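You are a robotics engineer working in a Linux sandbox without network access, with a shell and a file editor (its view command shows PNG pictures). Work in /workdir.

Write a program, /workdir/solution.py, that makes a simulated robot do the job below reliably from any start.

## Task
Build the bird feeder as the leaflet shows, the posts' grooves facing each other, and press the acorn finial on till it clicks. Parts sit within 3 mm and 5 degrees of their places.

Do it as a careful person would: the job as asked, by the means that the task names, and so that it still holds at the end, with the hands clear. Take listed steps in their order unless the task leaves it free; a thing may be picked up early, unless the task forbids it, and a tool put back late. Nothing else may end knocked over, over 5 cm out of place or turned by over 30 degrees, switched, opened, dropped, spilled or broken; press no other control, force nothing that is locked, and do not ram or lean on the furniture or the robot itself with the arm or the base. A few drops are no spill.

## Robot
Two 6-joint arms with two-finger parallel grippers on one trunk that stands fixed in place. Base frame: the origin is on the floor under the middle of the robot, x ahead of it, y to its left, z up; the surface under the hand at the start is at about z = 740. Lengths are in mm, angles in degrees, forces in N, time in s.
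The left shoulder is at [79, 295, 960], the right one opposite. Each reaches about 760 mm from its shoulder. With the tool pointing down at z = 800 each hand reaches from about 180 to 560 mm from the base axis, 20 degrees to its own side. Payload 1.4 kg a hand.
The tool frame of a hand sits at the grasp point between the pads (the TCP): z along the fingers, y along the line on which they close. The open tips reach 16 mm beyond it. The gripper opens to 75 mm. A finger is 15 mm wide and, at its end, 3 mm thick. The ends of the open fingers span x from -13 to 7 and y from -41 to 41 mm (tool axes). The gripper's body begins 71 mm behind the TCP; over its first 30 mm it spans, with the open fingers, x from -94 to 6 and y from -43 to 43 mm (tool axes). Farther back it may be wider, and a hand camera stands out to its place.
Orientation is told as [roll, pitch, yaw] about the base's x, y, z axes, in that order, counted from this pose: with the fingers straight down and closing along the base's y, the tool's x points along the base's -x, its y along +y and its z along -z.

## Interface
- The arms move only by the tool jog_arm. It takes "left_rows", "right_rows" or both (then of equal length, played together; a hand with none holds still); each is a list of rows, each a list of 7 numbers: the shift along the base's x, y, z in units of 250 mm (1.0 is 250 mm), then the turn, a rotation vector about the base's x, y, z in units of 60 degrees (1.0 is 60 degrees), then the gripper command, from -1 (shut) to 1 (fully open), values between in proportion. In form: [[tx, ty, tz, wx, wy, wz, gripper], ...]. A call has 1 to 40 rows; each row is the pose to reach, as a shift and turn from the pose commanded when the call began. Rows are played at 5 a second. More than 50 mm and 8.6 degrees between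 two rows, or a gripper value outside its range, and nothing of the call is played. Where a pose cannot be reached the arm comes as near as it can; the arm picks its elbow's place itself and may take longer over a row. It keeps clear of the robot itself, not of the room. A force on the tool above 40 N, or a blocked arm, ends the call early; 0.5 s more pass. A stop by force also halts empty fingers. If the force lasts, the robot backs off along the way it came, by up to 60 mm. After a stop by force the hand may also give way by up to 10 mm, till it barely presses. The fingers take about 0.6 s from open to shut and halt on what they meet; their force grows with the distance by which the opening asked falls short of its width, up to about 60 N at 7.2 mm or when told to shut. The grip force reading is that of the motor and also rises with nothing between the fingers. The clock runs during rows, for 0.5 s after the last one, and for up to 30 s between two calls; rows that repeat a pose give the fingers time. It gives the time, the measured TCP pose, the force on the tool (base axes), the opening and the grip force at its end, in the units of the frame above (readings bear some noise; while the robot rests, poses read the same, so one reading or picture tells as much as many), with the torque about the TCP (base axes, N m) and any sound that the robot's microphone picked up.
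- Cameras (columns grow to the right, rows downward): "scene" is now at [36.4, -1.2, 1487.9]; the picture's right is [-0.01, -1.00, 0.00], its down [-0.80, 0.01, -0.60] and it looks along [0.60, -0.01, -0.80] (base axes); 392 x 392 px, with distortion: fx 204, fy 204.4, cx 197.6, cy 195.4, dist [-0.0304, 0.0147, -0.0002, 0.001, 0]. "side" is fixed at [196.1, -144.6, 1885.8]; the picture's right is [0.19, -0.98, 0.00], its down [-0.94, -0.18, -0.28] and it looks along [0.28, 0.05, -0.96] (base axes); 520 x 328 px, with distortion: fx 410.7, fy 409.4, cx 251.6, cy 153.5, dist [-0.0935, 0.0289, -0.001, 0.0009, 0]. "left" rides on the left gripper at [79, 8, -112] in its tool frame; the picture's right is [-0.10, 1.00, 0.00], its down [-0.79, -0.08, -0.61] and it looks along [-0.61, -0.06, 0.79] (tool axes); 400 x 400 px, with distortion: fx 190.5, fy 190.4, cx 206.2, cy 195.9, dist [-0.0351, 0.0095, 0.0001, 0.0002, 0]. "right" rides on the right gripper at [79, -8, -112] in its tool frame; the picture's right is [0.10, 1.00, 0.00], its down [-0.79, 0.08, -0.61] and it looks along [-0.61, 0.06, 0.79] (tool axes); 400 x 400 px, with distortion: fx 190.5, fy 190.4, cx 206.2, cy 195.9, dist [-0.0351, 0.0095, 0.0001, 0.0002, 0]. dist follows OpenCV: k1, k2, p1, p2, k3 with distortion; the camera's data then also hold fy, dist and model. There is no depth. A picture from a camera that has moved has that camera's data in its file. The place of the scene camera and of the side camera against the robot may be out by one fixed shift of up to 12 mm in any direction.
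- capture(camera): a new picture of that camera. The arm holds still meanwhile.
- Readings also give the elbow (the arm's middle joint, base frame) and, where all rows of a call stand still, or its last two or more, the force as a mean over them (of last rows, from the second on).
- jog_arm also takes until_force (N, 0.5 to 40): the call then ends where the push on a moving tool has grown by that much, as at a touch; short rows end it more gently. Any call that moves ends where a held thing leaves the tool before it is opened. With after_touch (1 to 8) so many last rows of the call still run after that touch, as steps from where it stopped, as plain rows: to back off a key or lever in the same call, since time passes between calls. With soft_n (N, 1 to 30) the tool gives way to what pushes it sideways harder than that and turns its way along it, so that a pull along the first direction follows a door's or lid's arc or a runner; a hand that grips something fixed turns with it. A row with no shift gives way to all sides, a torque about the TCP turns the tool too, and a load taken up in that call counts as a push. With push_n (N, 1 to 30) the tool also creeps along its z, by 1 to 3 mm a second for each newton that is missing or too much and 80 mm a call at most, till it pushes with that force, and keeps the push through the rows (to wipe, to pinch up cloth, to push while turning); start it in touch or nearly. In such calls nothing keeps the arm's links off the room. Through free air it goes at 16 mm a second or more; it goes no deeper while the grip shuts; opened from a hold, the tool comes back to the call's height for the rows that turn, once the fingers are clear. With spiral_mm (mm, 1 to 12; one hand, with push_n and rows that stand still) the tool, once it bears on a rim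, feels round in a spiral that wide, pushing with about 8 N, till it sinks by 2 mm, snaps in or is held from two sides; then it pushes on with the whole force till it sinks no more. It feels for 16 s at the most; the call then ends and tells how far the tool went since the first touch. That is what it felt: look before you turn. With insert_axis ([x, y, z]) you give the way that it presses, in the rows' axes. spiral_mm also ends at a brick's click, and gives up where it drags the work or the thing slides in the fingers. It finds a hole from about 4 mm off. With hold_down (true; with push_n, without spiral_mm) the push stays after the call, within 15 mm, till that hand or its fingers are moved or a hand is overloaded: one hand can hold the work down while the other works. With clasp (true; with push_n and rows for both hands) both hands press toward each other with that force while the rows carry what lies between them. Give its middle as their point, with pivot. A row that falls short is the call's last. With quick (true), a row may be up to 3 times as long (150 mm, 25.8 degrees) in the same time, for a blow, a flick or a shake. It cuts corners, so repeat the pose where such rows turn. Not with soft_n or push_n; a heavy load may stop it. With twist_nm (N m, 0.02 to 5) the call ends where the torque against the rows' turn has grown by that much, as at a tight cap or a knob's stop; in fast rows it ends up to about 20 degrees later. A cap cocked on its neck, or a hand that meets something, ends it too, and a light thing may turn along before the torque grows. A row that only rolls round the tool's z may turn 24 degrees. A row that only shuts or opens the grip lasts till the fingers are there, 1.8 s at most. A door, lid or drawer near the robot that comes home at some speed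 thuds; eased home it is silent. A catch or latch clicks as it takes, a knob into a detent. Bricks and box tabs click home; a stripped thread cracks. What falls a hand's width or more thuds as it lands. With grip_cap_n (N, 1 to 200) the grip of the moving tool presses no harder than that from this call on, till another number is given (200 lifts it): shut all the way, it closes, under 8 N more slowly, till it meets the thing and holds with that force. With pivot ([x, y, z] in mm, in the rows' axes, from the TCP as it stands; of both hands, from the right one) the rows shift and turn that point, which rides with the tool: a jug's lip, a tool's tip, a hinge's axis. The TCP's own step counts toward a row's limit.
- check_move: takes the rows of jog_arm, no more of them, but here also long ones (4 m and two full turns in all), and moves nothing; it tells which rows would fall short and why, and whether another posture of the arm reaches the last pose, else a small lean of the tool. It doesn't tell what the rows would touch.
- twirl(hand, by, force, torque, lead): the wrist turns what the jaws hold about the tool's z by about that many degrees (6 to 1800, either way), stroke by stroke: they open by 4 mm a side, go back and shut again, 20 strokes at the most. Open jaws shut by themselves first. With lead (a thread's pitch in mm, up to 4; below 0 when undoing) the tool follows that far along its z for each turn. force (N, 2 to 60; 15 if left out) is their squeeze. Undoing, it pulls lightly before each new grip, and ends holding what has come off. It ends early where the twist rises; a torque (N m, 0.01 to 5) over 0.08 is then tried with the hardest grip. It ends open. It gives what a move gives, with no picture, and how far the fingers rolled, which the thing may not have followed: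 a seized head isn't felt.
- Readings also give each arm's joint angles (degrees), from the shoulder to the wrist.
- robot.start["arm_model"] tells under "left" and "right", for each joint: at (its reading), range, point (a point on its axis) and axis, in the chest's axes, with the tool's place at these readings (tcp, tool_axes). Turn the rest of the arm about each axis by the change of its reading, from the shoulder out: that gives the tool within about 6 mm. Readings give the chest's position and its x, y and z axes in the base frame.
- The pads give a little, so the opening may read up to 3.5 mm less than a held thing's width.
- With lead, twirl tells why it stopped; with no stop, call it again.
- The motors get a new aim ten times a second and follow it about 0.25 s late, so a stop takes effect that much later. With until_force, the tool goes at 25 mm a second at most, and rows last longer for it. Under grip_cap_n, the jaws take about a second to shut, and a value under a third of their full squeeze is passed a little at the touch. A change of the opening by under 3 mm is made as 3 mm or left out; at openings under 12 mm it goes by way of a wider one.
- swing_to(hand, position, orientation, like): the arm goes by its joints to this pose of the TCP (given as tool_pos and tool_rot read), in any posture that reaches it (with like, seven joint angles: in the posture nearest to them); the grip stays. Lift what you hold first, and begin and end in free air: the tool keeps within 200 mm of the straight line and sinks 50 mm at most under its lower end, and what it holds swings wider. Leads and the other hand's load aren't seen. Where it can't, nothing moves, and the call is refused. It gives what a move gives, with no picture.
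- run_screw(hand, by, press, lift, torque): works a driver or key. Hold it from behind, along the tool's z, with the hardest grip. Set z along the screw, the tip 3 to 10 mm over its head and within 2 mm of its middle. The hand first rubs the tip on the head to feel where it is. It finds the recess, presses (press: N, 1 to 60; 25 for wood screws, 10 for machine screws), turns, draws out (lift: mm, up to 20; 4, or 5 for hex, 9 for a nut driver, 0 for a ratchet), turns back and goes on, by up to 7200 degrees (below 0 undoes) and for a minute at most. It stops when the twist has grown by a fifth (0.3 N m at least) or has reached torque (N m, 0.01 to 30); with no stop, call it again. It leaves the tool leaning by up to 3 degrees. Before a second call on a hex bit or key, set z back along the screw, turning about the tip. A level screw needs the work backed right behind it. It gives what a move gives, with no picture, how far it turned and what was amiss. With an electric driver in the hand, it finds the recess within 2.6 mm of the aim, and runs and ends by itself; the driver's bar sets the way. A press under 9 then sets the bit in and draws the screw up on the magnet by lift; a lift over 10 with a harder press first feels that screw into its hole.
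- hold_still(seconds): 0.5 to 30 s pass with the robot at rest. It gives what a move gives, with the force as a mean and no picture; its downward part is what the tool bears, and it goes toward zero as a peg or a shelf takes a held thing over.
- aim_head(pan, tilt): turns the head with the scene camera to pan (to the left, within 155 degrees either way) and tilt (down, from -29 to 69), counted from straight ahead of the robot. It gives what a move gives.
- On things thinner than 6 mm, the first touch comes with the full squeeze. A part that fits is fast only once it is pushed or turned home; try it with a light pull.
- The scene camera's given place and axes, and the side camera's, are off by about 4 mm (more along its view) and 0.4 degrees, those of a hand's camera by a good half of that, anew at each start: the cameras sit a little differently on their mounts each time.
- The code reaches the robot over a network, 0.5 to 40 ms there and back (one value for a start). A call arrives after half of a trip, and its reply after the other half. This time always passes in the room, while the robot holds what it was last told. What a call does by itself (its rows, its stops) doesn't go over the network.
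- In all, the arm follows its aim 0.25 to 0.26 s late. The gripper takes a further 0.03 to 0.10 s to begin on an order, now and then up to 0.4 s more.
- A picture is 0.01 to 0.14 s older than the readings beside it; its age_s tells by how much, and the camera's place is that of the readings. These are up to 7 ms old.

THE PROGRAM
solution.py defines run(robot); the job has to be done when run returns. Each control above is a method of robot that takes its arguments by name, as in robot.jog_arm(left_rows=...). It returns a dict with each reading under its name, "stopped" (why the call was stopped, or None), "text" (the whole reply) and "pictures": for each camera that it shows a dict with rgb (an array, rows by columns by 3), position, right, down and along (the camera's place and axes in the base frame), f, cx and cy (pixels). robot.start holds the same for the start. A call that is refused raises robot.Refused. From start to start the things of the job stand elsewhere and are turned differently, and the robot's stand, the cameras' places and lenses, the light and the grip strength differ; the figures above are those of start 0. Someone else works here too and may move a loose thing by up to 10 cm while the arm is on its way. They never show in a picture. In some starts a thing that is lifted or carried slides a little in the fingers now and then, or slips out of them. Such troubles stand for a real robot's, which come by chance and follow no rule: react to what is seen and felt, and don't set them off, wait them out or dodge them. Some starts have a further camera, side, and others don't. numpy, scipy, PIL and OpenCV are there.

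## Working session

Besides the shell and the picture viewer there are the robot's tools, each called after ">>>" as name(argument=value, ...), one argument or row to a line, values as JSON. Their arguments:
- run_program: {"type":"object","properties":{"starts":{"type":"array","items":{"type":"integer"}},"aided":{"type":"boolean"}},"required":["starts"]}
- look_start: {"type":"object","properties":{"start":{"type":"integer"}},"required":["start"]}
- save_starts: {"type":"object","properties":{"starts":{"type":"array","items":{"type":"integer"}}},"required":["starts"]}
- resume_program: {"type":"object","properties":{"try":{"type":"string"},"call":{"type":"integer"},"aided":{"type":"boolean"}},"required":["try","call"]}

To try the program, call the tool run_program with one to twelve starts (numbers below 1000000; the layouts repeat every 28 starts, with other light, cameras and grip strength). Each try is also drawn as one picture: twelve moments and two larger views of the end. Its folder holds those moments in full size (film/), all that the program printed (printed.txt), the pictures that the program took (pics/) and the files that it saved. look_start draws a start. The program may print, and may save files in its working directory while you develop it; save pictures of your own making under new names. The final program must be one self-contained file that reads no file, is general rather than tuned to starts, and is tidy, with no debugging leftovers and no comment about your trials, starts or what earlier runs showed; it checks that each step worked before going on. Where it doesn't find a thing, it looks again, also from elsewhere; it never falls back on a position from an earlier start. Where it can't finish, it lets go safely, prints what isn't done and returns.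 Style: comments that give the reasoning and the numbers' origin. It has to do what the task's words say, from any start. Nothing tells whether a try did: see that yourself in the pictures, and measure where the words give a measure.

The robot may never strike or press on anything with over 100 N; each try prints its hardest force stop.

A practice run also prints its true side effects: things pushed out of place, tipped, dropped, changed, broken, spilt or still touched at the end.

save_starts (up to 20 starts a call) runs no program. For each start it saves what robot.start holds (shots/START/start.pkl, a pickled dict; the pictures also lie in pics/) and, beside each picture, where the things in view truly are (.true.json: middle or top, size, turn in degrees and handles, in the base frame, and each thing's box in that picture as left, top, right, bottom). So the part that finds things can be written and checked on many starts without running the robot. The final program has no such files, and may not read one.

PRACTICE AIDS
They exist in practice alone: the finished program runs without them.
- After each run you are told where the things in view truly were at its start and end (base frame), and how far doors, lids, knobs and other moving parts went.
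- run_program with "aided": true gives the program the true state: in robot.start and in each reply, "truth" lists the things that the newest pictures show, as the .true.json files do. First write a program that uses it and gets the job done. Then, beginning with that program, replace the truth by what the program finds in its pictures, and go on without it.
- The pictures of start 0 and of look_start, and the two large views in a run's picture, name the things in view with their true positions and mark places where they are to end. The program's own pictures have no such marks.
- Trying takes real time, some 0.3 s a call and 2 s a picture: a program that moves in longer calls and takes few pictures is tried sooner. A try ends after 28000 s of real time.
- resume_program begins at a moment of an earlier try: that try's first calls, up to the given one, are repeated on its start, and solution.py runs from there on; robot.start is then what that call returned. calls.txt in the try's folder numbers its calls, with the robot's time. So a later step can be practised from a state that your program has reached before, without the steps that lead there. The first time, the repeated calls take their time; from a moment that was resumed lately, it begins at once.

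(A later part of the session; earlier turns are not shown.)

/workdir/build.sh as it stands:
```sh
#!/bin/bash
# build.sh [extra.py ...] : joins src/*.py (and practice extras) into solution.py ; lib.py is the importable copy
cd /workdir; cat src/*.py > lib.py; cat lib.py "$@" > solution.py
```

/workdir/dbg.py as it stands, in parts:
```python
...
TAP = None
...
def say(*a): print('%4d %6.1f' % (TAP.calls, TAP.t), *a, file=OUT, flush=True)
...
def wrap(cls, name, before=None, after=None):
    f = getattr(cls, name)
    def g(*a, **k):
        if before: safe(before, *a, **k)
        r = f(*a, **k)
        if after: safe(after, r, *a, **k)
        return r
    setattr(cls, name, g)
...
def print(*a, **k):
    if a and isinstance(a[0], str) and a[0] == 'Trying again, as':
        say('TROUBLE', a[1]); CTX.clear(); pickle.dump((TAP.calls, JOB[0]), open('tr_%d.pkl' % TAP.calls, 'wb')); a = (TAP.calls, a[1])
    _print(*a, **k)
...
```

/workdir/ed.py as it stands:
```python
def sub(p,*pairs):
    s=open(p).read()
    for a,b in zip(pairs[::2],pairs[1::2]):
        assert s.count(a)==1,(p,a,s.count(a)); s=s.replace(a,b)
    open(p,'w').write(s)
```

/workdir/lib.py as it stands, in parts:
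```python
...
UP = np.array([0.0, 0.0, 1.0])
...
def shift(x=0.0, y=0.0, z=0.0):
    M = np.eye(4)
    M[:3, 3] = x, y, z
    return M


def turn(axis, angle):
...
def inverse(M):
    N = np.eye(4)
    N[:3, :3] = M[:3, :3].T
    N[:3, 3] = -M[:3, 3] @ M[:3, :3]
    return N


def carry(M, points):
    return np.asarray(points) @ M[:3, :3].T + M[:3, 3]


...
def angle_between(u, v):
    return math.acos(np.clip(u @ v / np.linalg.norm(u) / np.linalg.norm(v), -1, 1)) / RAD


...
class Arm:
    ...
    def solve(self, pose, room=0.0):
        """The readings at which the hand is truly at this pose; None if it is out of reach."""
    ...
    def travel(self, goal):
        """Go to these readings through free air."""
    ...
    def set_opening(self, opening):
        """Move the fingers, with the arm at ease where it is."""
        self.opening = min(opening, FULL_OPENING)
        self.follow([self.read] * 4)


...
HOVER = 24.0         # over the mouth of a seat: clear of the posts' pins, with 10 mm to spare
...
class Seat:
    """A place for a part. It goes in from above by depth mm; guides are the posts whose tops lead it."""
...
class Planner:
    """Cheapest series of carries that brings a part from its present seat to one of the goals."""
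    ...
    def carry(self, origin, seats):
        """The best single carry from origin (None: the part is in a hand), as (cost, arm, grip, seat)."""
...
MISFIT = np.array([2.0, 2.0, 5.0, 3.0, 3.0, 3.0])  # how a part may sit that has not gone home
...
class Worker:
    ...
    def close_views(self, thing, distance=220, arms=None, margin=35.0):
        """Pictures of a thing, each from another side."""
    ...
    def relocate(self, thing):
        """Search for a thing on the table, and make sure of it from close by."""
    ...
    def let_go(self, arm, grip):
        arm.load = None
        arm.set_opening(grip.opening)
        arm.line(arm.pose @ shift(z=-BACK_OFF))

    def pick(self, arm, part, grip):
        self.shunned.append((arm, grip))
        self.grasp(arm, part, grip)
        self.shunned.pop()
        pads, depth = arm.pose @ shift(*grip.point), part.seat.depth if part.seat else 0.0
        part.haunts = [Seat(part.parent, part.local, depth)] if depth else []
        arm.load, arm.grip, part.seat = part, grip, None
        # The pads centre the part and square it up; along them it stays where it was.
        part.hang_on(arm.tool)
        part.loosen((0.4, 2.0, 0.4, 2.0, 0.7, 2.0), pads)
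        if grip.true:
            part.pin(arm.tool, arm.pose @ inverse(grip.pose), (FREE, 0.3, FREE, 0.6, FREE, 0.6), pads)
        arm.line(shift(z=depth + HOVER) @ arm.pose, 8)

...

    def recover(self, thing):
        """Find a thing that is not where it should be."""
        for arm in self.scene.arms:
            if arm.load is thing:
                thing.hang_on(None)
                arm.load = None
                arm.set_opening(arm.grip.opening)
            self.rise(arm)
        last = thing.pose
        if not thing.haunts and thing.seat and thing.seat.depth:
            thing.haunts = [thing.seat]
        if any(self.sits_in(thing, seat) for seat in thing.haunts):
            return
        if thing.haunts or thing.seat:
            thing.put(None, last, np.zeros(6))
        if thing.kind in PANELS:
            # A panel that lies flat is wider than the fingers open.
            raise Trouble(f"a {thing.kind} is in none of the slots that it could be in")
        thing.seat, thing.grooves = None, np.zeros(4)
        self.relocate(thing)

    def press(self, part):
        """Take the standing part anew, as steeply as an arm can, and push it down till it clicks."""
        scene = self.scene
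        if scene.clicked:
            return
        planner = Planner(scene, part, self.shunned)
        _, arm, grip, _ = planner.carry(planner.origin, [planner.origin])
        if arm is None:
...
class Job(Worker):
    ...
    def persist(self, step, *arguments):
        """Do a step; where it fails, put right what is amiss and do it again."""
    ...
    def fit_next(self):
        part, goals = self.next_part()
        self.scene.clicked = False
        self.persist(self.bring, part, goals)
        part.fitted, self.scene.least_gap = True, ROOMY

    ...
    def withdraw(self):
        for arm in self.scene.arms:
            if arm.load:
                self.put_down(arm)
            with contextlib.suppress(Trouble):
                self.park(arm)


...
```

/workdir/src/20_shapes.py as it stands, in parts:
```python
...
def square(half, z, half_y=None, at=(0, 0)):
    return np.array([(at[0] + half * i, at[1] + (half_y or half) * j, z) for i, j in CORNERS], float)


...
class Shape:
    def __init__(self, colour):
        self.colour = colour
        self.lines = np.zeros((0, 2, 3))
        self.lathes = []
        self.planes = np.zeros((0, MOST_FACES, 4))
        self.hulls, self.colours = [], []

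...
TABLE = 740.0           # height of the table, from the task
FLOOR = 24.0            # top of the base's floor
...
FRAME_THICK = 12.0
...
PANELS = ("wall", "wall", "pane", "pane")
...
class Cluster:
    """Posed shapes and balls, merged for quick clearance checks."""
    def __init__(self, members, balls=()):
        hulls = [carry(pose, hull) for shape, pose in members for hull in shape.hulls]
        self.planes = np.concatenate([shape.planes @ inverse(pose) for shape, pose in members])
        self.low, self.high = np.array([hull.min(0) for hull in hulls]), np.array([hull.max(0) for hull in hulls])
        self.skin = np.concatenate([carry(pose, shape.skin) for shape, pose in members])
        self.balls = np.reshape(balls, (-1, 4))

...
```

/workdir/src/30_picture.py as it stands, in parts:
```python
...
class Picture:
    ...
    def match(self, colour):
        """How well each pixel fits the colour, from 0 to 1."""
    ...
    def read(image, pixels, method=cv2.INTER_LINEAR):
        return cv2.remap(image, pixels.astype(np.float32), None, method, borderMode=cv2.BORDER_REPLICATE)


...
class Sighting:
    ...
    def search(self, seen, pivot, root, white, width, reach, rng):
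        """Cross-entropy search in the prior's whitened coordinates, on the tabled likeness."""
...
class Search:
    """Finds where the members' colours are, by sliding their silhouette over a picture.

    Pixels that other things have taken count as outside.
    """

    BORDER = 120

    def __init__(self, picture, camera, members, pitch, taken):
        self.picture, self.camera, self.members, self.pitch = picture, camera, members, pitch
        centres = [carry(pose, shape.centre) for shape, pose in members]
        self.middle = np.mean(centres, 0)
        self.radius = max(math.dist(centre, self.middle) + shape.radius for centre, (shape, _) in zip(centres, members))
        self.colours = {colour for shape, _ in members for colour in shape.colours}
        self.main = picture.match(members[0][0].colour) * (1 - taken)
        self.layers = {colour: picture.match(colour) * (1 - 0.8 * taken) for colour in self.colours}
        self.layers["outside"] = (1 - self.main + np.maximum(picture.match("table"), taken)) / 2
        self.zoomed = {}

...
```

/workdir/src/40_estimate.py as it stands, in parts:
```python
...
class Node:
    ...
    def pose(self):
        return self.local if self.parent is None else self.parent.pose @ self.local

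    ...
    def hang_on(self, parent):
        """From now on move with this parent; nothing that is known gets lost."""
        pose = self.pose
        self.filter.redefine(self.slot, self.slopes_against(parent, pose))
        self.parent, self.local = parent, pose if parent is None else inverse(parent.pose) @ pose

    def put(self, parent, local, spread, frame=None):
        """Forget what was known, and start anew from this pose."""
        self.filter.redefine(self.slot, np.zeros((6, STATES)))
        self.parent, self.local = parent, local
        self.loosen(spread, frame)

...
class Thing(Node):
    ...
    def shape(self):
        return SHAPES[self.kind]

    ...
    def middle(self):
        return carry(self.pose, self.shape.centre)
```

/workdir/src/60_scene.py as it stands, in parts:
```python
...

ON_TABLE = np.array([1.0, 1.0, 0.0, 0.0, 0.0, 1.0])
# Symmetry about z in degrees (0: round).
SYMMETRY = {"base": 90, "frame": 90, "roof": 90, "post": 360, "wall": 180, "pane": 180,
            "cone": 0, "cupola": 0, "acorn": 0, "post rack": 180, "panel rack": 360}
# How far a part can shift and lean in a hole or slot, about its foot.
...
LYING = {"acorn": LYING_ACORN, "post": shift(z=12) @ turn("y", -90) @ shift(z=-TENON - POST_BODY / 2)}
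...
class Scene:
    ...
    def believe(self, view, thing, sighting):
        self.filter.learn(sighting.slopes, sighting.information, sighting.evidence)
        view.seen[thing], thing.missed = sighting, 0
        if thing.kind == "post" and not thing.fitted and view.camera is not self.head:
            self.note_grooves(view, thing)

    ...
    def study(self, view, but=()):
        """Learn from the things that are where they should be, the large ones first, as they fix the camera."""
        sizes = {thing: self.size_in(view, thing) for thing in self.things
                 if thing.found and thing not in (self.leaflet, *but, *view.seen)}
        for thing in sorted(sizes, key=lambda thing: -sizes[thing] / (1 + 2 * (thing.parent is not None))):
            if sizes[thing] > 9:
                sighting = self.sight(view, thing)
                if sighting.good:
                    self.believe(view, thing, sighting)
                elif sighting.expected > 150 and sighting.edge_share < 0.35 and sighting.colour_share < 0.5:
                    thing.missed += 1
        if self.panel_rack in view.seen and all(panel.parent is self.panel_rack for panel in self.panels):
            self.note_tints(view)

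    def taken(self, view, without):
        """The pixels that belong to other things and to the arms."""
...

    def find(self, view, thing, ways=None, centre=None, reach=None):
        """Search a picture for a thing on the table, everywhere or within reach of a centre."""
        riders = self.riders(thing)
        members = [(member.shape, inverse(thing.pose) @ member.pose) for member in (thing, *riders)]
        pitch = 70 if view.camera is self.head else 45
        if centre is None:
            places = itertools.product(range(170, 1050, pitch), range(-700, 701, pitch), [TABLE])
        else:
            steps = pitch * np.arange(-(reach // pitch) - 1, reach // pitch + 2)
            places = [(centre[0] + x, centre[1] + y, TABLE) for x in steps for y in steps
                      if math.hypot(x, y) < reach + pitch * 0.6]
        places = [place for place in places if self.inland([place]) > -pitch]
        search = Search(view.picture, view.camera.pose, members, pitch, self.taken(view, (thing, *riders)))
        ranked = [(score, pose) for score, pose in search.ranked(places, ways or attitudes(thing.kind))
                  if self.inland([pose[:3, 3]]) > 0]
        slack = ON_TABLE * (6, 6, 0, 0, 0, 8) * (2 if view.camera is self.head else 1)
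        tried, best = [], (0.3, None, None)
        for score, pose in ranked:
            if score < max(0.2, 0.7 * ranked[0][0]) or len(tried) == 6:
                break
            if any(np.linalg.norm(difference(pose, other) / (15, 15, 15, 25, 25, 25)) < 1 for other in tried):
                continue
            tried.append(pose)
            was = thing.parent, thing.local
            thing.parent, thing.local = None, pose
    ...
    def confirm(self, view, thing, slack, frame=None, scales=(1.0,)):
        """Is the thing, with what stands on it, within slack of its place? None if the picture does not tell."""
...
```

View /workdir/runs/035_start164/film.png

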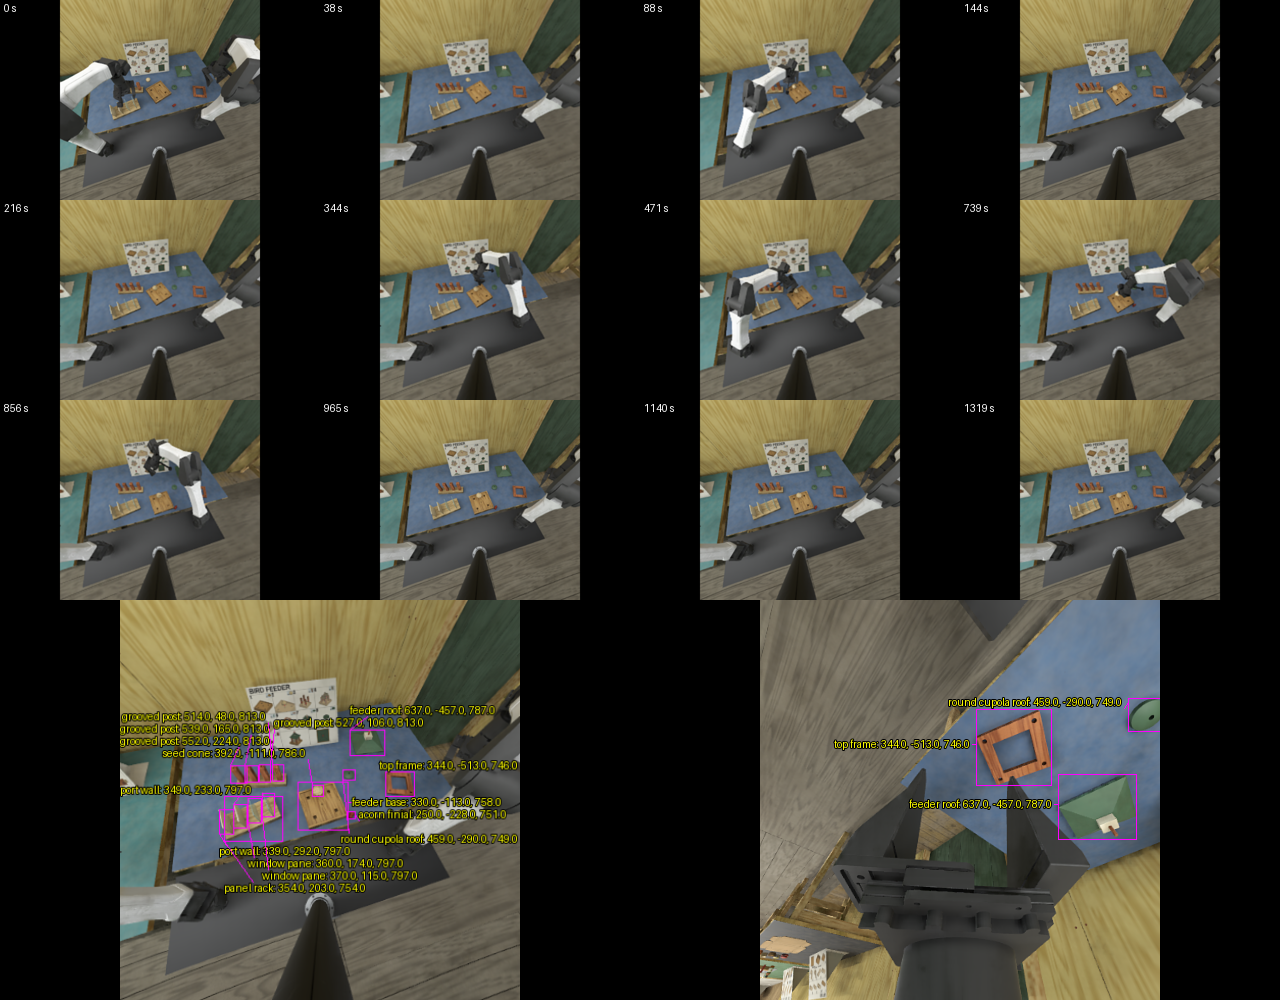

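```bash
cd /workdir && cat src/20_shapes.py | sed -n 120,229p; sed -n 40,150p src/40_estimate.py; ls runs/*/shots.pkl | wc -l; du -sh runs
```

```text
TABLE = 740.0           # height of the table, from the task
FLOOR = 24.0            # top of the base's floor
SOCKET = 50.0           # the sockets lie this far from the base's middle, both ways
TENON = 16.0            # length of a post's tenon
POST_BODY = 100.0       # from the tenon's shoulder to the pin's foot
FRAME_THICK = 12.0
ROOF_PLUG = 8.0         # the part of the roof that sinks into the frame
ROOF_BLOCK = (47.0, 66.0)
ROOF_PIN_TOP = 94.0
CUPOLA_HIGH = 18.0
PANEL_HALF, PANEL_HIGH = 42.3, 98.0
RACK_SLOTS = (-90.0, -30.0, 30.0, 90.0)
PANELS = ("wall", "wall", "pane", "pane")
SIDES = [turn("z", 90 * k) @ shift(0, SOCKET, FLOOR) for k in range(4)]


def make_shapes():
    base = Shape("oak").box(90, 0, FLOOR).fence(82, 90, 0, 32).loop(square(82, FLOOR))
    base.lathe([(5, FLOOR), (5, 34.5), (3.7, 36)], creases=(0,))
    for i, j in CORNERS:
        base.loop(square(7.4, FLOOR, at=(i * SOCKET, j * SOCKET)))

    # The grooves are on the post's +x and +y faces.
    top = TENON + POST_BODY
    section = [(12, 12), (2.6, 12), (2.6, 7), (-2.6, 7), (-2.6, 12), (-12, 12), (-12, -12), (12, -12),
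               (12, -2.6), (7, -2.6), (7, 2.6), (12, 2.6)]
    post = Shape("cedar").box(12, TENON, top).wires(*(np.array([(x, y, z) for x, y in section]) for z in (TENON, top)))
    post.prism(square(7, 0), square(7, TENON)).lathe([(4, top), (4, 125.5), (2.8, 127)])

    frame = Shape("cedar").fence(38, 63, 0, FRAME_THICK)
    for i, j in CORNERS:
        frame.loop(circle(4.8, FRAME_THICK, 12, (i * SOCKET, j * SOCKET)))

    low, high = ROOF_BLOCK
    roof = Shape("green").prism(square(80, ROOF_PLUG), square(80, 14)).prism(square(80, 14), square(19, low))
    roof.prism(square(19, low), square(19, high), "pale").box(37, 0, ROOF_PLUG)
    roof.lathe([(4, high), (4, 92.5), (2.8, ROOF_PIN_TOP)], creases=(0,), colour="cedar")

    slab = square(PANEL_HALF, 0, 2), square(PANEL_HALF, PANEL_HIGH, 2)
    return {
        "base": base, "post": post, "frame": frame, "roof": roof,
        "wall": Shape("pale").prism(*slab),
        "pane": Shape("glass").prism(*slab),
        "cone": Shape("pale").lathe([(24, 0), (24, 14), (4, 36)], creases=(0, 1)),
        "cupola": Shape("green").lathe([(28, 0), (28, 9), (6, CUPOLA_HIGH)], creases=(0, 1))
                                .loop(circle(4.4, CUPOLA_HIGH, 12)),
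        "acorn": Shape("red").lathe([(11, 0), (11, 10), (8.4, 13), (12, 20), (11.3, 26), (2, 36)], creases=(0,)),
        # The whole, as it will stand, with 12 mm to spare.
        "feeder": Shape("cedar").box(75, 0, 120).box(92, 120, 160).box(55, 160, 230),
        "post rack": Shape("pale").prism(square(120, 0, 30), square(120, 26, 30)),
        "panel rack": Shape("pale").prism(square(120, 0, 55), square(120, 28, 55)),
        "leaflet": Shape("paper").prism(square(96, 0, 210), square(1, 265, 210, (38, 0))),
    }


SHAPES = make_shapes()


def make_finger(sign):
    """One finger in the tool's axes with its pad at y = 0, as the other hand's camera shows it."""
    # Per height z: the rear edge's x, and the thickness at the front and at the rear.
    cuts = ((16, -5, 3, 3), (0, -21, 7, 11), (-22, -44, 13, 22), (-55, -90, 22, 46))
    rings = [np.array([(7, 0, z), (7, sign * front, z), (x, sign * rear, z), (x, 0, z)], float)
             for z, x, front, rear in cuts]
    finger = Shape("dark")
    for lower, upper in zip(rings, rings[1:]):
        finger.solid(np.vstack([lower, upper]))
    return finger


FINGERS = {sign: make_finger(sign) for sign in (1, -1)}
GRIPPER_BODY = Shape("dark").box(52, -88, -50, 52, (-44, 0)).box(29, -170, -88, 29, (-44, 0))
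# A 22 mm cube, pitched like its view and 8 mm to one side, on a boom; with 2 mm to spare.
HAND_CAMERA = Shape("dark").box(45, -130, -110, 10, (29, 0)).solid(
    carry(shift(85, 0, -120) @ turn("y", -38), np.vstack([square(13, -13, 22), square(13, 13, 22)])))


class Cluster:
    """Posed shapes and balls, merged for quick clearance checks."""

    def __init__(self, members, balls=()):
        hulls = [carry(pose, hull) for shape, pose in members for hull in shape.hulls]
        self.planes = np.concatenate([shape.planes @ inverse(pose) for shape, pose in members])
        self.low, self.high = np.array([hull.min(0) for hull in hulls]), np.array([hull.max(0) for hull in hulls])
        self.skin = np.concatenate([carry(pose, shape.skin) for shape, pose in members])
        self.balls = np.reshape(balls, (-1, 4))

    def distance(self, points, limit, radii=0.0):
        """Least distance of the points (or balls) from the solids; limit if it is more than that."""
        radii = np.broadcast_to(radii, len(points))
        reach = (limit + radii)[:, None]
        inside = np.flatnonzero(((points + reach > self.low.min(0)) & (points - reach < self.high.max(0))).all(1))
        if not len(inside):
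            return limit
        upper, lower = (points + reach)[inside], (points - reach)[inside]
        solids = np.flatnonzero(((upper.max(0) > self.low) & (lower.min(0) < self.high)).all(1))
        i, j = np.nonzero(((upper[:, None] > self.low[solids]) & (lower[:, None] < self.high[solids])).all(2))
        if not len(i):
            return limit
        planes, i = self.planes[solids[j]], inside[i]
        heights = np.einsum("nfk,nk->nf", planes[..., :3], points[i]) + planes[..., 3]
        return min(limit, (heights.max(1) - radii[i]).min())

    def gap(self, other, pose, limit):
        """Clearance from another cluster that stands at this pose in this one's frame."""
        back = inverse(pose)
        gap = min(self.distance(carry(pose, other.skin), limit), other.distance(carry(back, self.skin), limit))
        return other.distance(carry(back, self.balls[:, :3]), gap, self.balls[:, 3]) if len(self.balls) else gap


        self.covariance[slot] = slopes @ self.covariance
        self.covariance[:, slot] = self.covariance @ slopes.T


class Node:
    """A pose that rides on a parent (None: the table). Its error is a nudge in its own axes."""

    def __init__(self, filter_, parent, local, spread):
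        self.filter, self.parent, self.local = filter_, parent, local
        self.slot = filter_.enrol(self, spread)

    @property
    def pose(self):
        return self.local if self.parent is None else self.parent.pose @ self.local

    def absorb(self, change):
        self.local = self.local @ nudge(change)

    def slopes(self):
        """The node's twist per unit of each state."""
        slopes = np.zeros((6, STATES)) if self.parent is None else self.parent.slopes()
        slopes[:, self.slot] = twists(self.pose)
        return slopes

    def slopes_against(self, other, frame):
        """The nudge of this node against the other, in a frame's axes and about its origin."""
        return np.linalg.solve(twists(frame), self.slopes() - (0 if other is None else other.slopes()))

    def doubt(self, other, frame):
        return np.sqrt(np.diag(self.filter.spread(self.slopes_against(other, frame))))

    def rides_on(self, other):
        return self.parent is other or (isinstance(self.parent, Node) and self.parent.rides_on(other))

    def hang_on(self, parent):
        """From now on move with this parent; nothing that is known gets lost."""
        pose = self.pose
        self.filter.redefine(self.slot, self.slopes_against(parent, pose))
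        self.parent, self.local = parent, pose if parent is None else inverse(parent.pose) @ pose

    def put(self, parent, local, spread, frame=None):
        """Forget what was known, and start anew from this pose."""
        self.filter.redefine(self.slot, np.zeros((6, STATES)))
        self.parent, self.local = parent, local
        self.loosen(spread, frame)

    def loosen(self, spread, frame=None):
        """The node may have moved on its parent by so much along and about a frame's axes."""
        root = np.linalg.solve(twists(self.pose), twists(self.pose if frame is None else frame)) * spread
        self.filter.covariance[self.slot, self.slot] += root @ root.T

    def pin(self, other, pose, spread, frame):
        """Contact with the other tells that the node is at this pose, to within spread along the frame's axes."""
        move = inverse(frame) @ pose @ inverse(self.pose) @ frame
        information = np.diag(1 / np.square(spread))
        self.filter.learn(self.slopes_against(other, frame), information, information @ difference(move, np.eye(4)))


class Chain:
    """The true pose of a hand from its joint readings.

    The task puts the hands 2 to 6 degrees off their readings. That is modelled as an offset per joint
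    (about 1 degree in the arm and 2 in the wrist), a sag in step with each joint's load, and one shift.
    """

    def __init__(self, filter_, side, read):
        self.side, self.bias, self.read = side, np.zeros(15), read
        self.slot = filter_.enrol(self, [1.2, 1.2, 1.2, 2.5, 2.5, 2.5] + [0.0, 0.1, 0.1, 0.3, 0.3, 0.3] + [12.0] * 3)
        self.set(read)

    def set(self, motors):
        self.motors, self.read = motors, np.clip(self.read, motors - BACKLASH, motors + BACKLASH)
        self.torques = own_weight_torques(self.side, motors)
        self.absorb(0)

    def absorb(self, change):
        self.bias = self.bias + change
        self.true = self.read + self.bias[:6] + self.bias[6:12] * self.torques
        self.pose = shift(*self.bias[12:]) @ chain(self.side, self.true)[2]

    def slopes(self):
        joints = jacobian(self.side, self.true, -self.bias[12:])
        slopes = np.zeros((6, STATES))
        slopes[:, self.slot] = np.hstack([joints, joints * self.torques, np.eye(6)[:, :3]])
        return slopes


class Thing(Node):
    def __init__(self, filter_, kind):
        super().__init__(filter_, None, np.eye(4), np.zeros(6))
        self.kind, self.found, self.fitted, self.seat = kind, False, False, None
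        self.haunts = []    # the seats that it came from or was bound for: it may drop into them
        self.missed = 0     # pictures in a row that should have shown it, and did not
        self.grooves, self.tints = np.zeros(4), []

    def rename_axes(self, rotation):
        """The thing stands as it stood, but its axes turn out to be these."""
        self.local = self.local @ rotation
        self.filter.redefine(self.slot, twists(rotation).T @ np.eye(STATES)[self.slot])

    @property
    def root(self):
        return self.parent.root if isinstance(self.parent, Thing) else self

    @property
    def shape(self):
        return SHAPES[self.kind]

    @property
    def middle(self):
        return carry(self.pose, self.shape.centre)
44
1.3G	runs
```

```bash
cd /workdir && cat > /tmp/st3.py <<'EOF'
import re, glob
tot=0
for f in sorted(glob.glob('/workdir/runs/02[0-9]*/log.txt')+glob.glob('/workdir/runs/03[2-9]*/log.txt')):
    L=open(f).read().split('\n'); tot+=1
    for i,l in enumerate(L):
        if 'left the tool' in l:
            pk=[x for x in L[:i] if 'PICK' in x][-1:]; st=[x for x in L[:i] if ' SEAT ' in x][-1:]
            rec=[x for x in L[i:i+40] if 'find' in x and 'True' in x or 'sits' in x][:2]
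            t=lambda x: re.sub(r'\s+',' ',x)
            print(f.split('/')[3], l.split()[0], re.search(r'row \d+',l)[0], '|', t(pk[0])[9:] if pk else '', '|', t(L[i-1])[:38], '|', t(rec[-1])[9:] if rec else '', '| thud' * ('thud' in l))
print(tot)
EOF
python3 /tmp/st3.py
```

```text
022_start13 23 row 4 | PICK cone right tilt 20 [ 429.1 -113.9 758. ] |  22 54.5 SEAT cone [420.4 55.6 763.9] | find cone True 1.19 [ 428.7 -102.6 758. ] -1 
023_start13 251 row 7 | 7 PICK cupola left tilt 10 [211.8 -60.7 749.2] |  250 507.7 SEAT cupola [415.5 53.6 934 | 6 find cupola True 1.29 [257.3 -90.7 749. ] -3 | thud
023_start17 23 row 15 | PICK cone right tilt 30 [ 652.7 -198.8 758. ] |  22 53.1 SEAT cone [480.2 1. 764. ] | find cone True 1.11 [624. -65.5 758. ] 2 | thud
023_start17 327 row 5 | 8 PICK frame right tilt 25 [ 353.7 -286.8 746. ] |  326 689.9 SEAT frame [511.2 -7.2 864. | 3 find frame True 1.14 [ 357.3 -295.9 746. ] -81 
023_start27 500 row 6 | 9 PICK roof right tilt 30 [ 626.8 -369.5 787. ] |  499 907.9 grip 0 gap 37.5  | 1 find roof True 1.24 [ 628.5 -372.3 787. ] -65 
026_start22 46 row 24 | PICK acorn left tilt 73 [ 399.2 -116.2 751.5] |  45 104.1 SEAT acorn [455.6 489. 750.9 |  find acorn True 1.15 [482.1 464. 751.5] -77 | thud
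026_start22 312 row 5 | 5 PICK roof right tilt 35 [ 645.8 -498. 787. ] |  311 666.1 SEAT roof [496.4 -68.6 868. | 6 find roof True 1.12 [ 690.3 -478.3 787. ] -29 
026_start23 255 row 9 | 5 PICK roof right tilt 25 [ 502.3 -349.7 787. ] |  254 523.6 SEAT roof [374.3 -0.9 868.2 | 1 find roof True 1.21 [ 514.6 -349.6 787. ] -16 | thud
026_start24 279 row 8 | 6 PICK roof right tilt 35 [ 624.5 -463.4 786.9] |  278 580.6 SEAT roof [ 437.7 -124.2 86 | 4 find roof True 1.33 [ 617.1 -460.9 787. ] -9 
026_start30 211 row 6 | 1 PICK frame right tilt 0 [ 330.8 -357.7 746.1] |  210 449.8 grip 0 gap 24.1  | 6 find frame True 1.19 [ 330.5 -357.4 746. ] -13 
029_start134 431 row 8 | 5 PICK acorn left tilt 58 [440.3 491.3 751.5] |  430 901.2 SEAT acorn [482.8 -93.5 952 | 3 find acorn True [715.3 196.1 751.5] -68 
032_start140 399 row 18 | 7 PICK acorn right tilt 58 [ 497.8 -346.6 751.2] |  398 792.6 SEAT acorn [442.1 -23.3 952 | 7 find acorn True [ 597.4 -120.3 751.5] -151 | thud
035_start159 324 row 14 | 7 PICK acorn right tilt 68 [ 317.4 -199.4 751.7] |  323 666.7 SEAT acorn [396.1 -43.6 952 | 0 find acorn True [ 390.7 -188.9 751.5] 58 
035_start160 269 row 7 | 5 PICK frame right tilt 20 [ 429. -422.9 746. ] |  268 561.3 SEAT frame [475.5 -23.4 863 | 0 find frame True [ 436. -475.4 746. ] -60 
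035_start164 24 row 16 | PICK cone right tilt 40 [631.2 -43.1 758. ] |  23 53.3 SEAT cone [ 454.8 -109.7 764. | find cone True [ 550.4 -101.9 758. ] 4 
035_start165 277 row 7 | 4 PICK roof right tilt 45 [ 672.3 -232.8 786.9] |  276 539.1 SEAT roof [500. 91. 867.9] | 4 find roof True [ 711.4 -252.9 787. ] -28 | thud
98
```

```bash
cd /workdir && rm -rf /tmp/src_035 && cp -r src /tmp/src_035 && python3 - <<'EOF'
from ed import sub
sub('src/20_shapes.py', '''PANELS = ("wall", "wall", "pane", "pane")
''', '''PANELS = ("wall", "wall", "pane", "pane")
TOPS = {"base": FLOOR, "frame": FRAME_THICK, "post rack": 26.0, "panel rack": 28.0}   # the things with a flat top
''', 'square(120, 26, 30)', 'square(120, TOPS["post rack"], 30)', 'square(120, 28, 55)', 'square(120, TOPS["panel rack"], 55)')
sub('src/30_picture.py', '''    Pixels that other things have taken count as outside.
''', '''    Pixels that have the ground's colour, or that other things have taken, count as outside.
''', '''    def __init__(self, picture, camera, members, pitch, taken):
''', '''    def __init__(self, picture, camera, members, pitch, ground, taken):
''', '''        self.layers["outside"] = (1 - self.main + np.maximum(picture.match("table"), taken)) / 2
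''', '''        self.layers["outside"] = (1 - self.main + np.max([picture.match("table"), picture.match(ground), taken], 0)) / 2
''')
sub('src/40_estimate.py', '''        self.missed = 0     # pictures in a row that should have shown it, and did not
''', '''        self.missed = 0     # pictures in a row that should have shown it, and did not
        self.fell = False   # out of a hand, and not picked up since
''')
sub('src/60_scene.py', '''ON_TABLE = np.array([1.0, 1.0, 0.0, 0.0, 0.0, 1.0])
''', '''ON_TABLE = np.array([1.0, 1.0, 0.0, 0.0, 0.0, 1.0])
# How far from flat a part may rest that fell onto something: the base's rim lifts one side by 8 mm.
PROPPED = np.array([0.0, 0.0, 5.0, 8.0, 8.0, 0.0])
''', '''    def find(self, view, thing, ways=None, centre=None, reach=None):
        """Search a picture for a thing on the table, everywhere or within reach of a centre."""
        riders = self.riders(thing)
''', '''    def find(self, view, thing, ways=None, centre=None, reach=None, support=None):
        """Search a picture for a thing on the table or on a support, everywhere or within reach of a centre."""
        riders = self.riders(thing)
        level, ground = (TABLE + TOPS[support.kind], support.shape.colour) if support else (TABLE, "table")
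''', 'range(-700, 701, pitch), [TABLE])', 'range(-700, 701, pitch), [level])',
'[(centre[0] + x, centre[1] + y, TABLE) for', '[(centre[0] + x, centre[1] + y, level) for',
'''        search = Search(view.picture, view.camera.pose, members, pitch, self.taken(view, (thing, *riders)))
''', '''        taken = self.taken(view, (thing, *riders, support))
        search = Search(view.picture, view.camera.pose, members, pitch, ground, taken)
''', '''(2 if view.camera is self.head else 1)
        tried''', '''(2 if view.camera is self.head else 1) + PROPPED * bool(support)
        tried''', '''        self.believe(view, thing, sighting)
        if view.camera is self.head:
''', '''        self.believe(view, thing, sighting)
        if support:
            thing.hang_on(support)
        if view.camera is self.head:
''')
sub('src/85_skills.py', '''        arm.load, arm.grip, part.seat = part, grip, None
''', '''        arm.load, arm.grip, part.seat, part.fell = part, grip, None, False
''', '''    def recover(self, thing):
''', '''    def lies_on(self, part, support):
        """Look whether a part has fallen onto this low thing. It takes two pictures to tell how it rests there."""
        scene, found = self.scene, False
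        for view in itertools.islice(self.close_views(support), 3):
            scene.study(view, but=[part])
            if found and scene.confirm(view, part, MISFIT, shift(*part.middle)):
                # It cannot have sunk in, and the fingertips need all the room that there is.
                gap = Cluster([(support.shape, np.eye(4))]).gap(Cluster([(part.shape, np.eye(4))]), part.local, 0.0)
                part.local = shift(z=min(-gap, 2.0)) @ part.local
                return True
            found = scene.find(view, part, None, support.middle, support.shape.radius, support)
        return False

    def recover(self, thing):
''', '''                arm.load = None
                arm.set_opening(arm.grip.opening)
''', '''                arm.load, thing.fell = None, True
                arm.set_opening(arm.grip.opening)
''', '''        if thing.haunts or thing.seat:
            thing.put(None, last, np.zeros(6))
        if thing.kind in PANELS:
''', '''        thing.put(None, last, np.zeros(6))
        if thing.kind in PANELS:
''', '''        thing.seat, thing.grooves = None, np.zeros(4)
        self.relocate(thing)
''', '''        thing.seat, thing.grooves = None, np.zeros(4)
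        for support in self.scene.loose if thing.fell else ():
            # A part may bounce or roll on by some 50 mm.
            near = math.dist(support.middle[:2], last[:2, 3]) < support.shape.radius + 50
            if near and support.kind in TOPS and support is not thing and not support.parent:
                if self.lies_on(thing, support):
                    return
                thing.put(None, last, np.zeros(6))
        self.relocate(thing)
''')
EOF
cat > prog_drop.py <<'EOF'
wrap(Worker, 'lies_on', after=lambda r, w, t, s: say('RECOVER lies_on', t.kind, s.kind, r, t.middle, 'tilt %.0f' % angle_between(t.pose[:3, 2], UP)))
class Done(Exception): pass
def drop(job, part, support, at):
    lying = LYING.get(part.kind, np.eye(4))
    seats = [Seat(None, support.pose @ shift(*at, TOPS[support.kind] + 10) @ turn('z', yaw) @ lying, 0.0) for yaw in range(0, 360, 30)]
    def step():
        cost, arm, grip, seat = (lambda p: p.carry(p.origin, seats))(Planner(job.scene, part))
        if arm is None: print('no carry for', part.kind, support.kind); return None
        job.pick(arm, part, grip)
        arm.travel(arm.solve(shift(z=HOVER) @ seat.pose @ inverse(part.local)))
        return arm
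    arm = job.persist(step)
    if arm is None: return
    arm.set_opening(arm.grip.opening); arm.opening = 0
    part.haunts = []
    print(TAP.calls, 'dropped', part.kind, 'on', support.kind, part.middle.round())
    job.persist(job.recover, part)
    print(TAP.calls, '   found', part.middle.round(), 'on', getattr(part.parent, 'kind', None), 'tilt %.0f' % angle_between(part.pose[:3, 2], UP))
def practice(robot):
    job = Job(robot); sc = job.scene
    job.persist(job.survey)
    rng = np.random.default_rng(int(abs(robot.start['left_tool_pos'][0]) * 10))
    try:
        for part, support in ((sc.cone, sc.base), (sc.cone, sc.base), (sc.cone, sc.base), (sc.acorn, sc.base), (sc.acorn, sc.panel_rack), (sc.cupola, sc.base), (sc.cupola, sc.frame)):
            a = rng.uniform(0, 6.28); r = rng.uniform(40, 85) if support is sc.base else 50
            drop(job, part, support, (r * np.cos(a), r * np.sin(a)) if support is not sc.panel_rack else (-110, 25))
            if part is not sc.cone: print(TAP.calls, '   aside', job.persist(job.set_aside, part))
        job.fit_next(); print(TAP.calls, 'cone fitted')
    except Trouble as t: print('FAILED', t)
    job.withdraw()
EOF
./build.sh dbg.py prog_drop.py && python3 /tmp/unused.py; python3 -c "import solution"; grep -n "def gap" -A6 lib.py | head -8
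```

```text
never read: ['run']
long lines []
399:    def gap(self, other, pose, limit):
400-        """Clearance from another cluster that stands at this pose in this one's frame."""
401-        back = inverse(pose)
402-        gap = min(self.distance(carry(pose, other.skin), limit), other.distance(carry(back, self.skin), limit))
403-        return other.distance(carry(back, self.balls[:, :3]), gap, self.balls[:, 3]) if len(self.balls) else gap
404-
405-
```

>>> run_program(
  starts=[164,141,153,150],
)

```text
start 164: the simulator could not run this start; take another

start 141: the program ran to its end; ended at 524 s after 223 calls; force stops 0; side effects: none; picture: runs/036_start141/film.png
truly, at the start (base frame, mm): feeder base middle [420.0, -60.0, 758.0], turned -1.0 degrees; seed cone middle [570.0, 86.0, 758.0], turned -31.0 degrees; grooved post middle [475.0, 438.0, 813.0], turned -76.0 degrees; grooved post middle [490.0, 380.0, 813.0], turned -76.0 degrees; grooved post middle [504.0, 322.0, 813.0], turned -76.0 degrees; grooved post middle [519.0, 264.0, 813.0], turned -76.0 degrees; port wall middle [356.0, 350.0, 797.0], turned -4.0 degrees; window pane middle [348.0, 230.0, 797.0], turned -4.0 degrees; port wall middle [352.0, 290.0, 797.0], turned -4.0 degrees; window pane middle [343.0, 170.0, 797.0], turned -4.0 degrees; top frame middle [400.0, -289.0, 746.0], turned 5.0 degrees; feeder roof middle [678.0, -262.0, 787.0], turned 72.0 degrees; round cupola roof middle [613.0, -87.0, 749.0], turned 11.0 degrees; acorn finial middle [620.0, 3.0, 752.0], turned -60.0 degrees; panel rack middle [350.0, 260.0, 754.0], turned -94.0 degrees; post rack middle [497.0, 351.0, 753.0], turned -76.0 degrees
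truly, at the end (base frame, mm): feeder base middle [420.0, -60.0, 758.0], turned -1.0 degrees; seed cone middle [420.0, -61.0, 782.0], turned -12.0 degrees; grooved post middle [475.0, 438.0, 813.0], turned -76.0 degrees; grooved post middle [490.0, 380.0, 813.0], turned -76.0 degrees; grooved post middle [504.0, 322.0, 813.0], turned -76.0 degrees; grooved post middle [519.0, 264.0, 813.0], turned -76.0 degrees; port wall middle [356.0, 350.0, 797.0], turned -4.0 degrees; window pane middle [348.0, 230.0, 797.0], turned -4.0 degrees; port wall middle [352.0, 290.0, 797.0], turned -4.0 degrees; window pane middle [343.0, 170.0, 797.0], turned -4.0 degrees; top frame middle [400.0, -289.0, 746.0], turned 5.0 degrees; feeder roof middle [678.0, -262.0, 787.0], turned 72.0 degrees; round cupola roof middle [498.0, -455.0, 749.0], turned 42.0 degrees; acorn finial middle [356.0, -472.0, 752.0], turned 72.0 degrees; panel rack middle [350.0, 260.0, 754.0], turned -94.0 degrees; post rack middle [497.0, 351.0, 753.0], turned -76.0 degrees
23 dropped cone on base [448. -99. 816.]
32    found [449. -98. 782.] on base tilt 0
45 dropped cone on base [ 372. -122.  816.]
53    found [ 371. -120.  786.] on base tilt 11
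67 dropped cone on base [364. -58. 815.]
75    found [360. -57. 783.] on base tilt 2
84 dropped acorn on base [442.   2. 809.]
92    found [443.   1. 776.] on base tilt 89
100 the acorn is not where it was
92    aside True
no carry for acorn panel rack
127    aside True
150 dropped cupola on base [346. -35. 809.]
160    found [355. -29. 789.] on base tilt 38
160    aside True
183 dropped cupola on frame [ 405. -345.  797.]
191    found [ 406. -345.  761.] on frame tilt 0
191    aside True
222 cone fitted
calls 223 pics 59 sim 524 real 370 cpu 50

start 153: the program ran to its end; ended at 2094 s after 658 calls; force stops 0; side effects: none; picture: runs/036_start153/film.png
truly, at the start (base frame, mm): feeder base middle [420.0, 55.0, 758.0], turned -94.0 degrees; seed cone middle [431.0, -114.0, 758.0], turned 23.0 degrees; grooved post middle [502.0, 382.0, 813.0], turned -96.0 degrees; grooved post middle [495.0, 322.0, 813.0], turned -96.0 degrees; grooved post middle [489.0, 263.0, 813.0], turned -96.0 degrees; grooved post middle [483.0, 203.0, 813.0], turned -96.0 degrees; port wall middle [363.0, 380.0, 797.0], turned 2.0 degrees; window pane middle [366.0, 260.0, 797.0], turned 2.0 degrees; port wall middle [365.0, 320.0, 797.0], turned 2.0 degrees; window pane middle [368.0, 200.0, 797.0], turned 2.0 degrees; top frame middle [291.0, -259.0, 746.0], turned 157.0 degrees; feeder roof middle [605.0, -315.0, 787.0], turned 96.0 degrees; round cupola roof middle [216.0, -61.0, 749.0], turned 63.0 degrees; acorn finial middle [236.0, 138.0, 752.0], turned -99.0 degrees; panel rack middle [366.0, 290.0, 754.0], turned -88.0 degrees; post rack middle [492.0, 292.0, 753.0], turned -96.0 degrees
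truly, at the end (base frame, mm): feeder base middle [420.0, 55.0, 758.0], turned -94.0 degrees; seed cone middle [420.0, 55.0, 782.0], turned 75.0 degrees; grooved post middle [502.0, 382.0, 813.0], turned -96.0 degrees; grooved post middle [495.0, 322.0, 813.0], turned -96.0 degrees; grooved post middle [489.0, 263.0, 813.0], turned -96.0 degrees; grooved post middle [483.0, 203.0, 813.0], turned -96.0 degrees; port wall middle [363.0, 378.0, 797.0], turned 2.0 degrees; window pane middle [366.0, 260.0, 797.0], turned 2.0 degrees; port wall middle [365.0, 320.0, 797.0], turned 2.0 degrees; window pane middle [368.0, 200.0, 797.0], turned 2.0 degrees; top frame middle [291.0, -259.0, 746.0], turned 157.0 degrees; feeder roof middle [605.0, -315.0, 787.0], turned 96.0 degrees; round cupola roof middle [414.0, -395.0, 749.0], turned -40.0 degrees; acorn finial middle [390.0, 400.0, 780.0], turned -180.0 degrees; panel rack middle [366.0, 290.0, 754.0], turned -88.0 degrees; post rack middle [492.0, 292.0, 753.0], turned -96.0 degrees
24 dropped cone on base [449.  -2. 817.]
33    found [449.  -3. 782.] on base tilt 0
46 dropped cone on base [463.  -2. 815.]
54    found [462.  -1. 782.] on base tilt 0
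68 dropped cone on base [345.  74. 815.]
75    found [354.  73. 787.] on base tilt 13
88 dropped acorn on base [504.  45. 810.]
96    found [449.   6. 776.] on base tilt 85
96    aside True
129 dropped acorn on panel rack [389. 394. 814.]
153    found [391. 400. 751.] on None tilt 88
153    aside False
162 dropped cupola on base [377.  92. 813.]
213 the cupola is not to be found
265 the cupola is not to be found
317 the cupola is not to be found
369 the cupola is not to be found
422 the cupola is not to be found
476 the cupola is not to be found
530 the cupola is not to be found
540    found [376.  93. 792.] on base tilt 35
540    aside True
583 dropped cupola on frame [ 279. -318.  802.]
593    found [ 292. -283.  756.] on frame tilt 14
593    aside True
655 cone fitted
calls 658 pics 193 sim 2094 real 1177 cpu 136

start 150: the program ran to its end; ended at 480 s after 198 calls; force stops 0; side effects: none; picture: runs/036_start150/film.png
truly, at the start (base frame, mm): feeder base middle [318.0, 13.0, 758.0], turned -9.0 degrees; seed cone middle [512.0, -6.0, 758.0], turned -140.0 degrees; grooved post middle [559.0, 373.0, 813.0], turned -115.0 degrees; grooved post middle [533.0, 318.0, 813.0], turned -115.0 degrees; grooved post middle [508.0, 264.0, 813.0], turned -115.0 degrees; grooved post middle [482.0, 210.0, 813.0], turned -115.0 degrees; port wall middle [254.0, 350.0, 797.0], turned 17.0 degrees; window pane middle [290.0, 236.0, 797.0], turned 17.0 degrees; port wall middle [272.0, 293.0, 797.0], turned 17.0 degrees; window pane middle [308.0, 178.0, 797.0], turned 17.0 degrees; top frame middle [309.0, -399.0, 746.0], turned 4.0 degrees; feeder roof middle [537.0, -385.0, 787.0], turned 40.0 degrees; round cupola roof middle [581.0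, -114.0, 749.0], turned -35.0 degrees; acorn finial middle [422.0, -134.0, 752.0], turned -150.0 degrees; panel rack middle [281.0, 264.0, 754.0], turned -73.0 degrees; post rack middle [520.0, 291.0, 753.0], turned -115.0 degrees
truly, at the end (base frame, mm): feeder base middle [318.0, 13.0, 758.0], turned -9.0 degrees; seed cone middle [318.0, 14.0, 782.0], turned -172.0 degrees; grooved post middle [559.0, 373.0, 813.0], turned -115.0 degrees; grooved post middle [533.0, 318.0, 813.0], turned -115.0 degrees; grooved post middle [508.0, 264.0, 813.0], turned -115.0 degrees; grooved post middle [482.0, 210.0, 813.0], turned -115.0 degrees; port wall middle [254.0, 350.0, 797.0], turned 17.0 degrees; window pane middle [290.0, 236.0, 797.0], turned 17.0 degrees; port wall middle [272.0, 293.0, 797.0], turned 17.0 degrees; window pane middle [308.0, 178.0, 797.0], turned 17.0 degrees; top frame middle [309.0, -399.0, 746.0], turned 4.0 degrees; feeder roof middle [537.0, -385.0, 787.0], turned 40.0 degrees; round cupola roof middle [416.0, -160.0, 749.0], turned -64.0 degrees; acorn finial middle [395.0, -219.0, 752.0], turned 12.0 degrees; panel rack middle [281.0, 264.0, 754.0], turned -73.0 degrees; post rack middle [520.0, 291.0, 753.0], turned -115.0 degrees
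25 dropped cone on base [312. -45. 817.]
32    found [315. -46. 786.] on base tilt 10
43 dropped cone on base [275. -30. 815.]
51    found [272. -31. 782.] on base tilt 0
64 dropped cone on base [384.  42. 815.]
72    found [385.  42. 782.] on base tilt 0
82 dropped acorn on base [266.  28. 809.]
91    found [266.  28. 776.] on base tilt 87
91    aside True
no carry for acorn panel rack
104    aside True
126 dropped cupola on base [362. -27. 806.]
135    found [361. -29. 773.] on base tilt 0
135    aside True
157 dropped cupola on frame [ 315. -348.  794.]
164    found [ 316. -347.  761.] on frame tilt 0
164    aside True
197 cone fitted
calls 198 pics 54 sim 480 real 347 cpu 51
```

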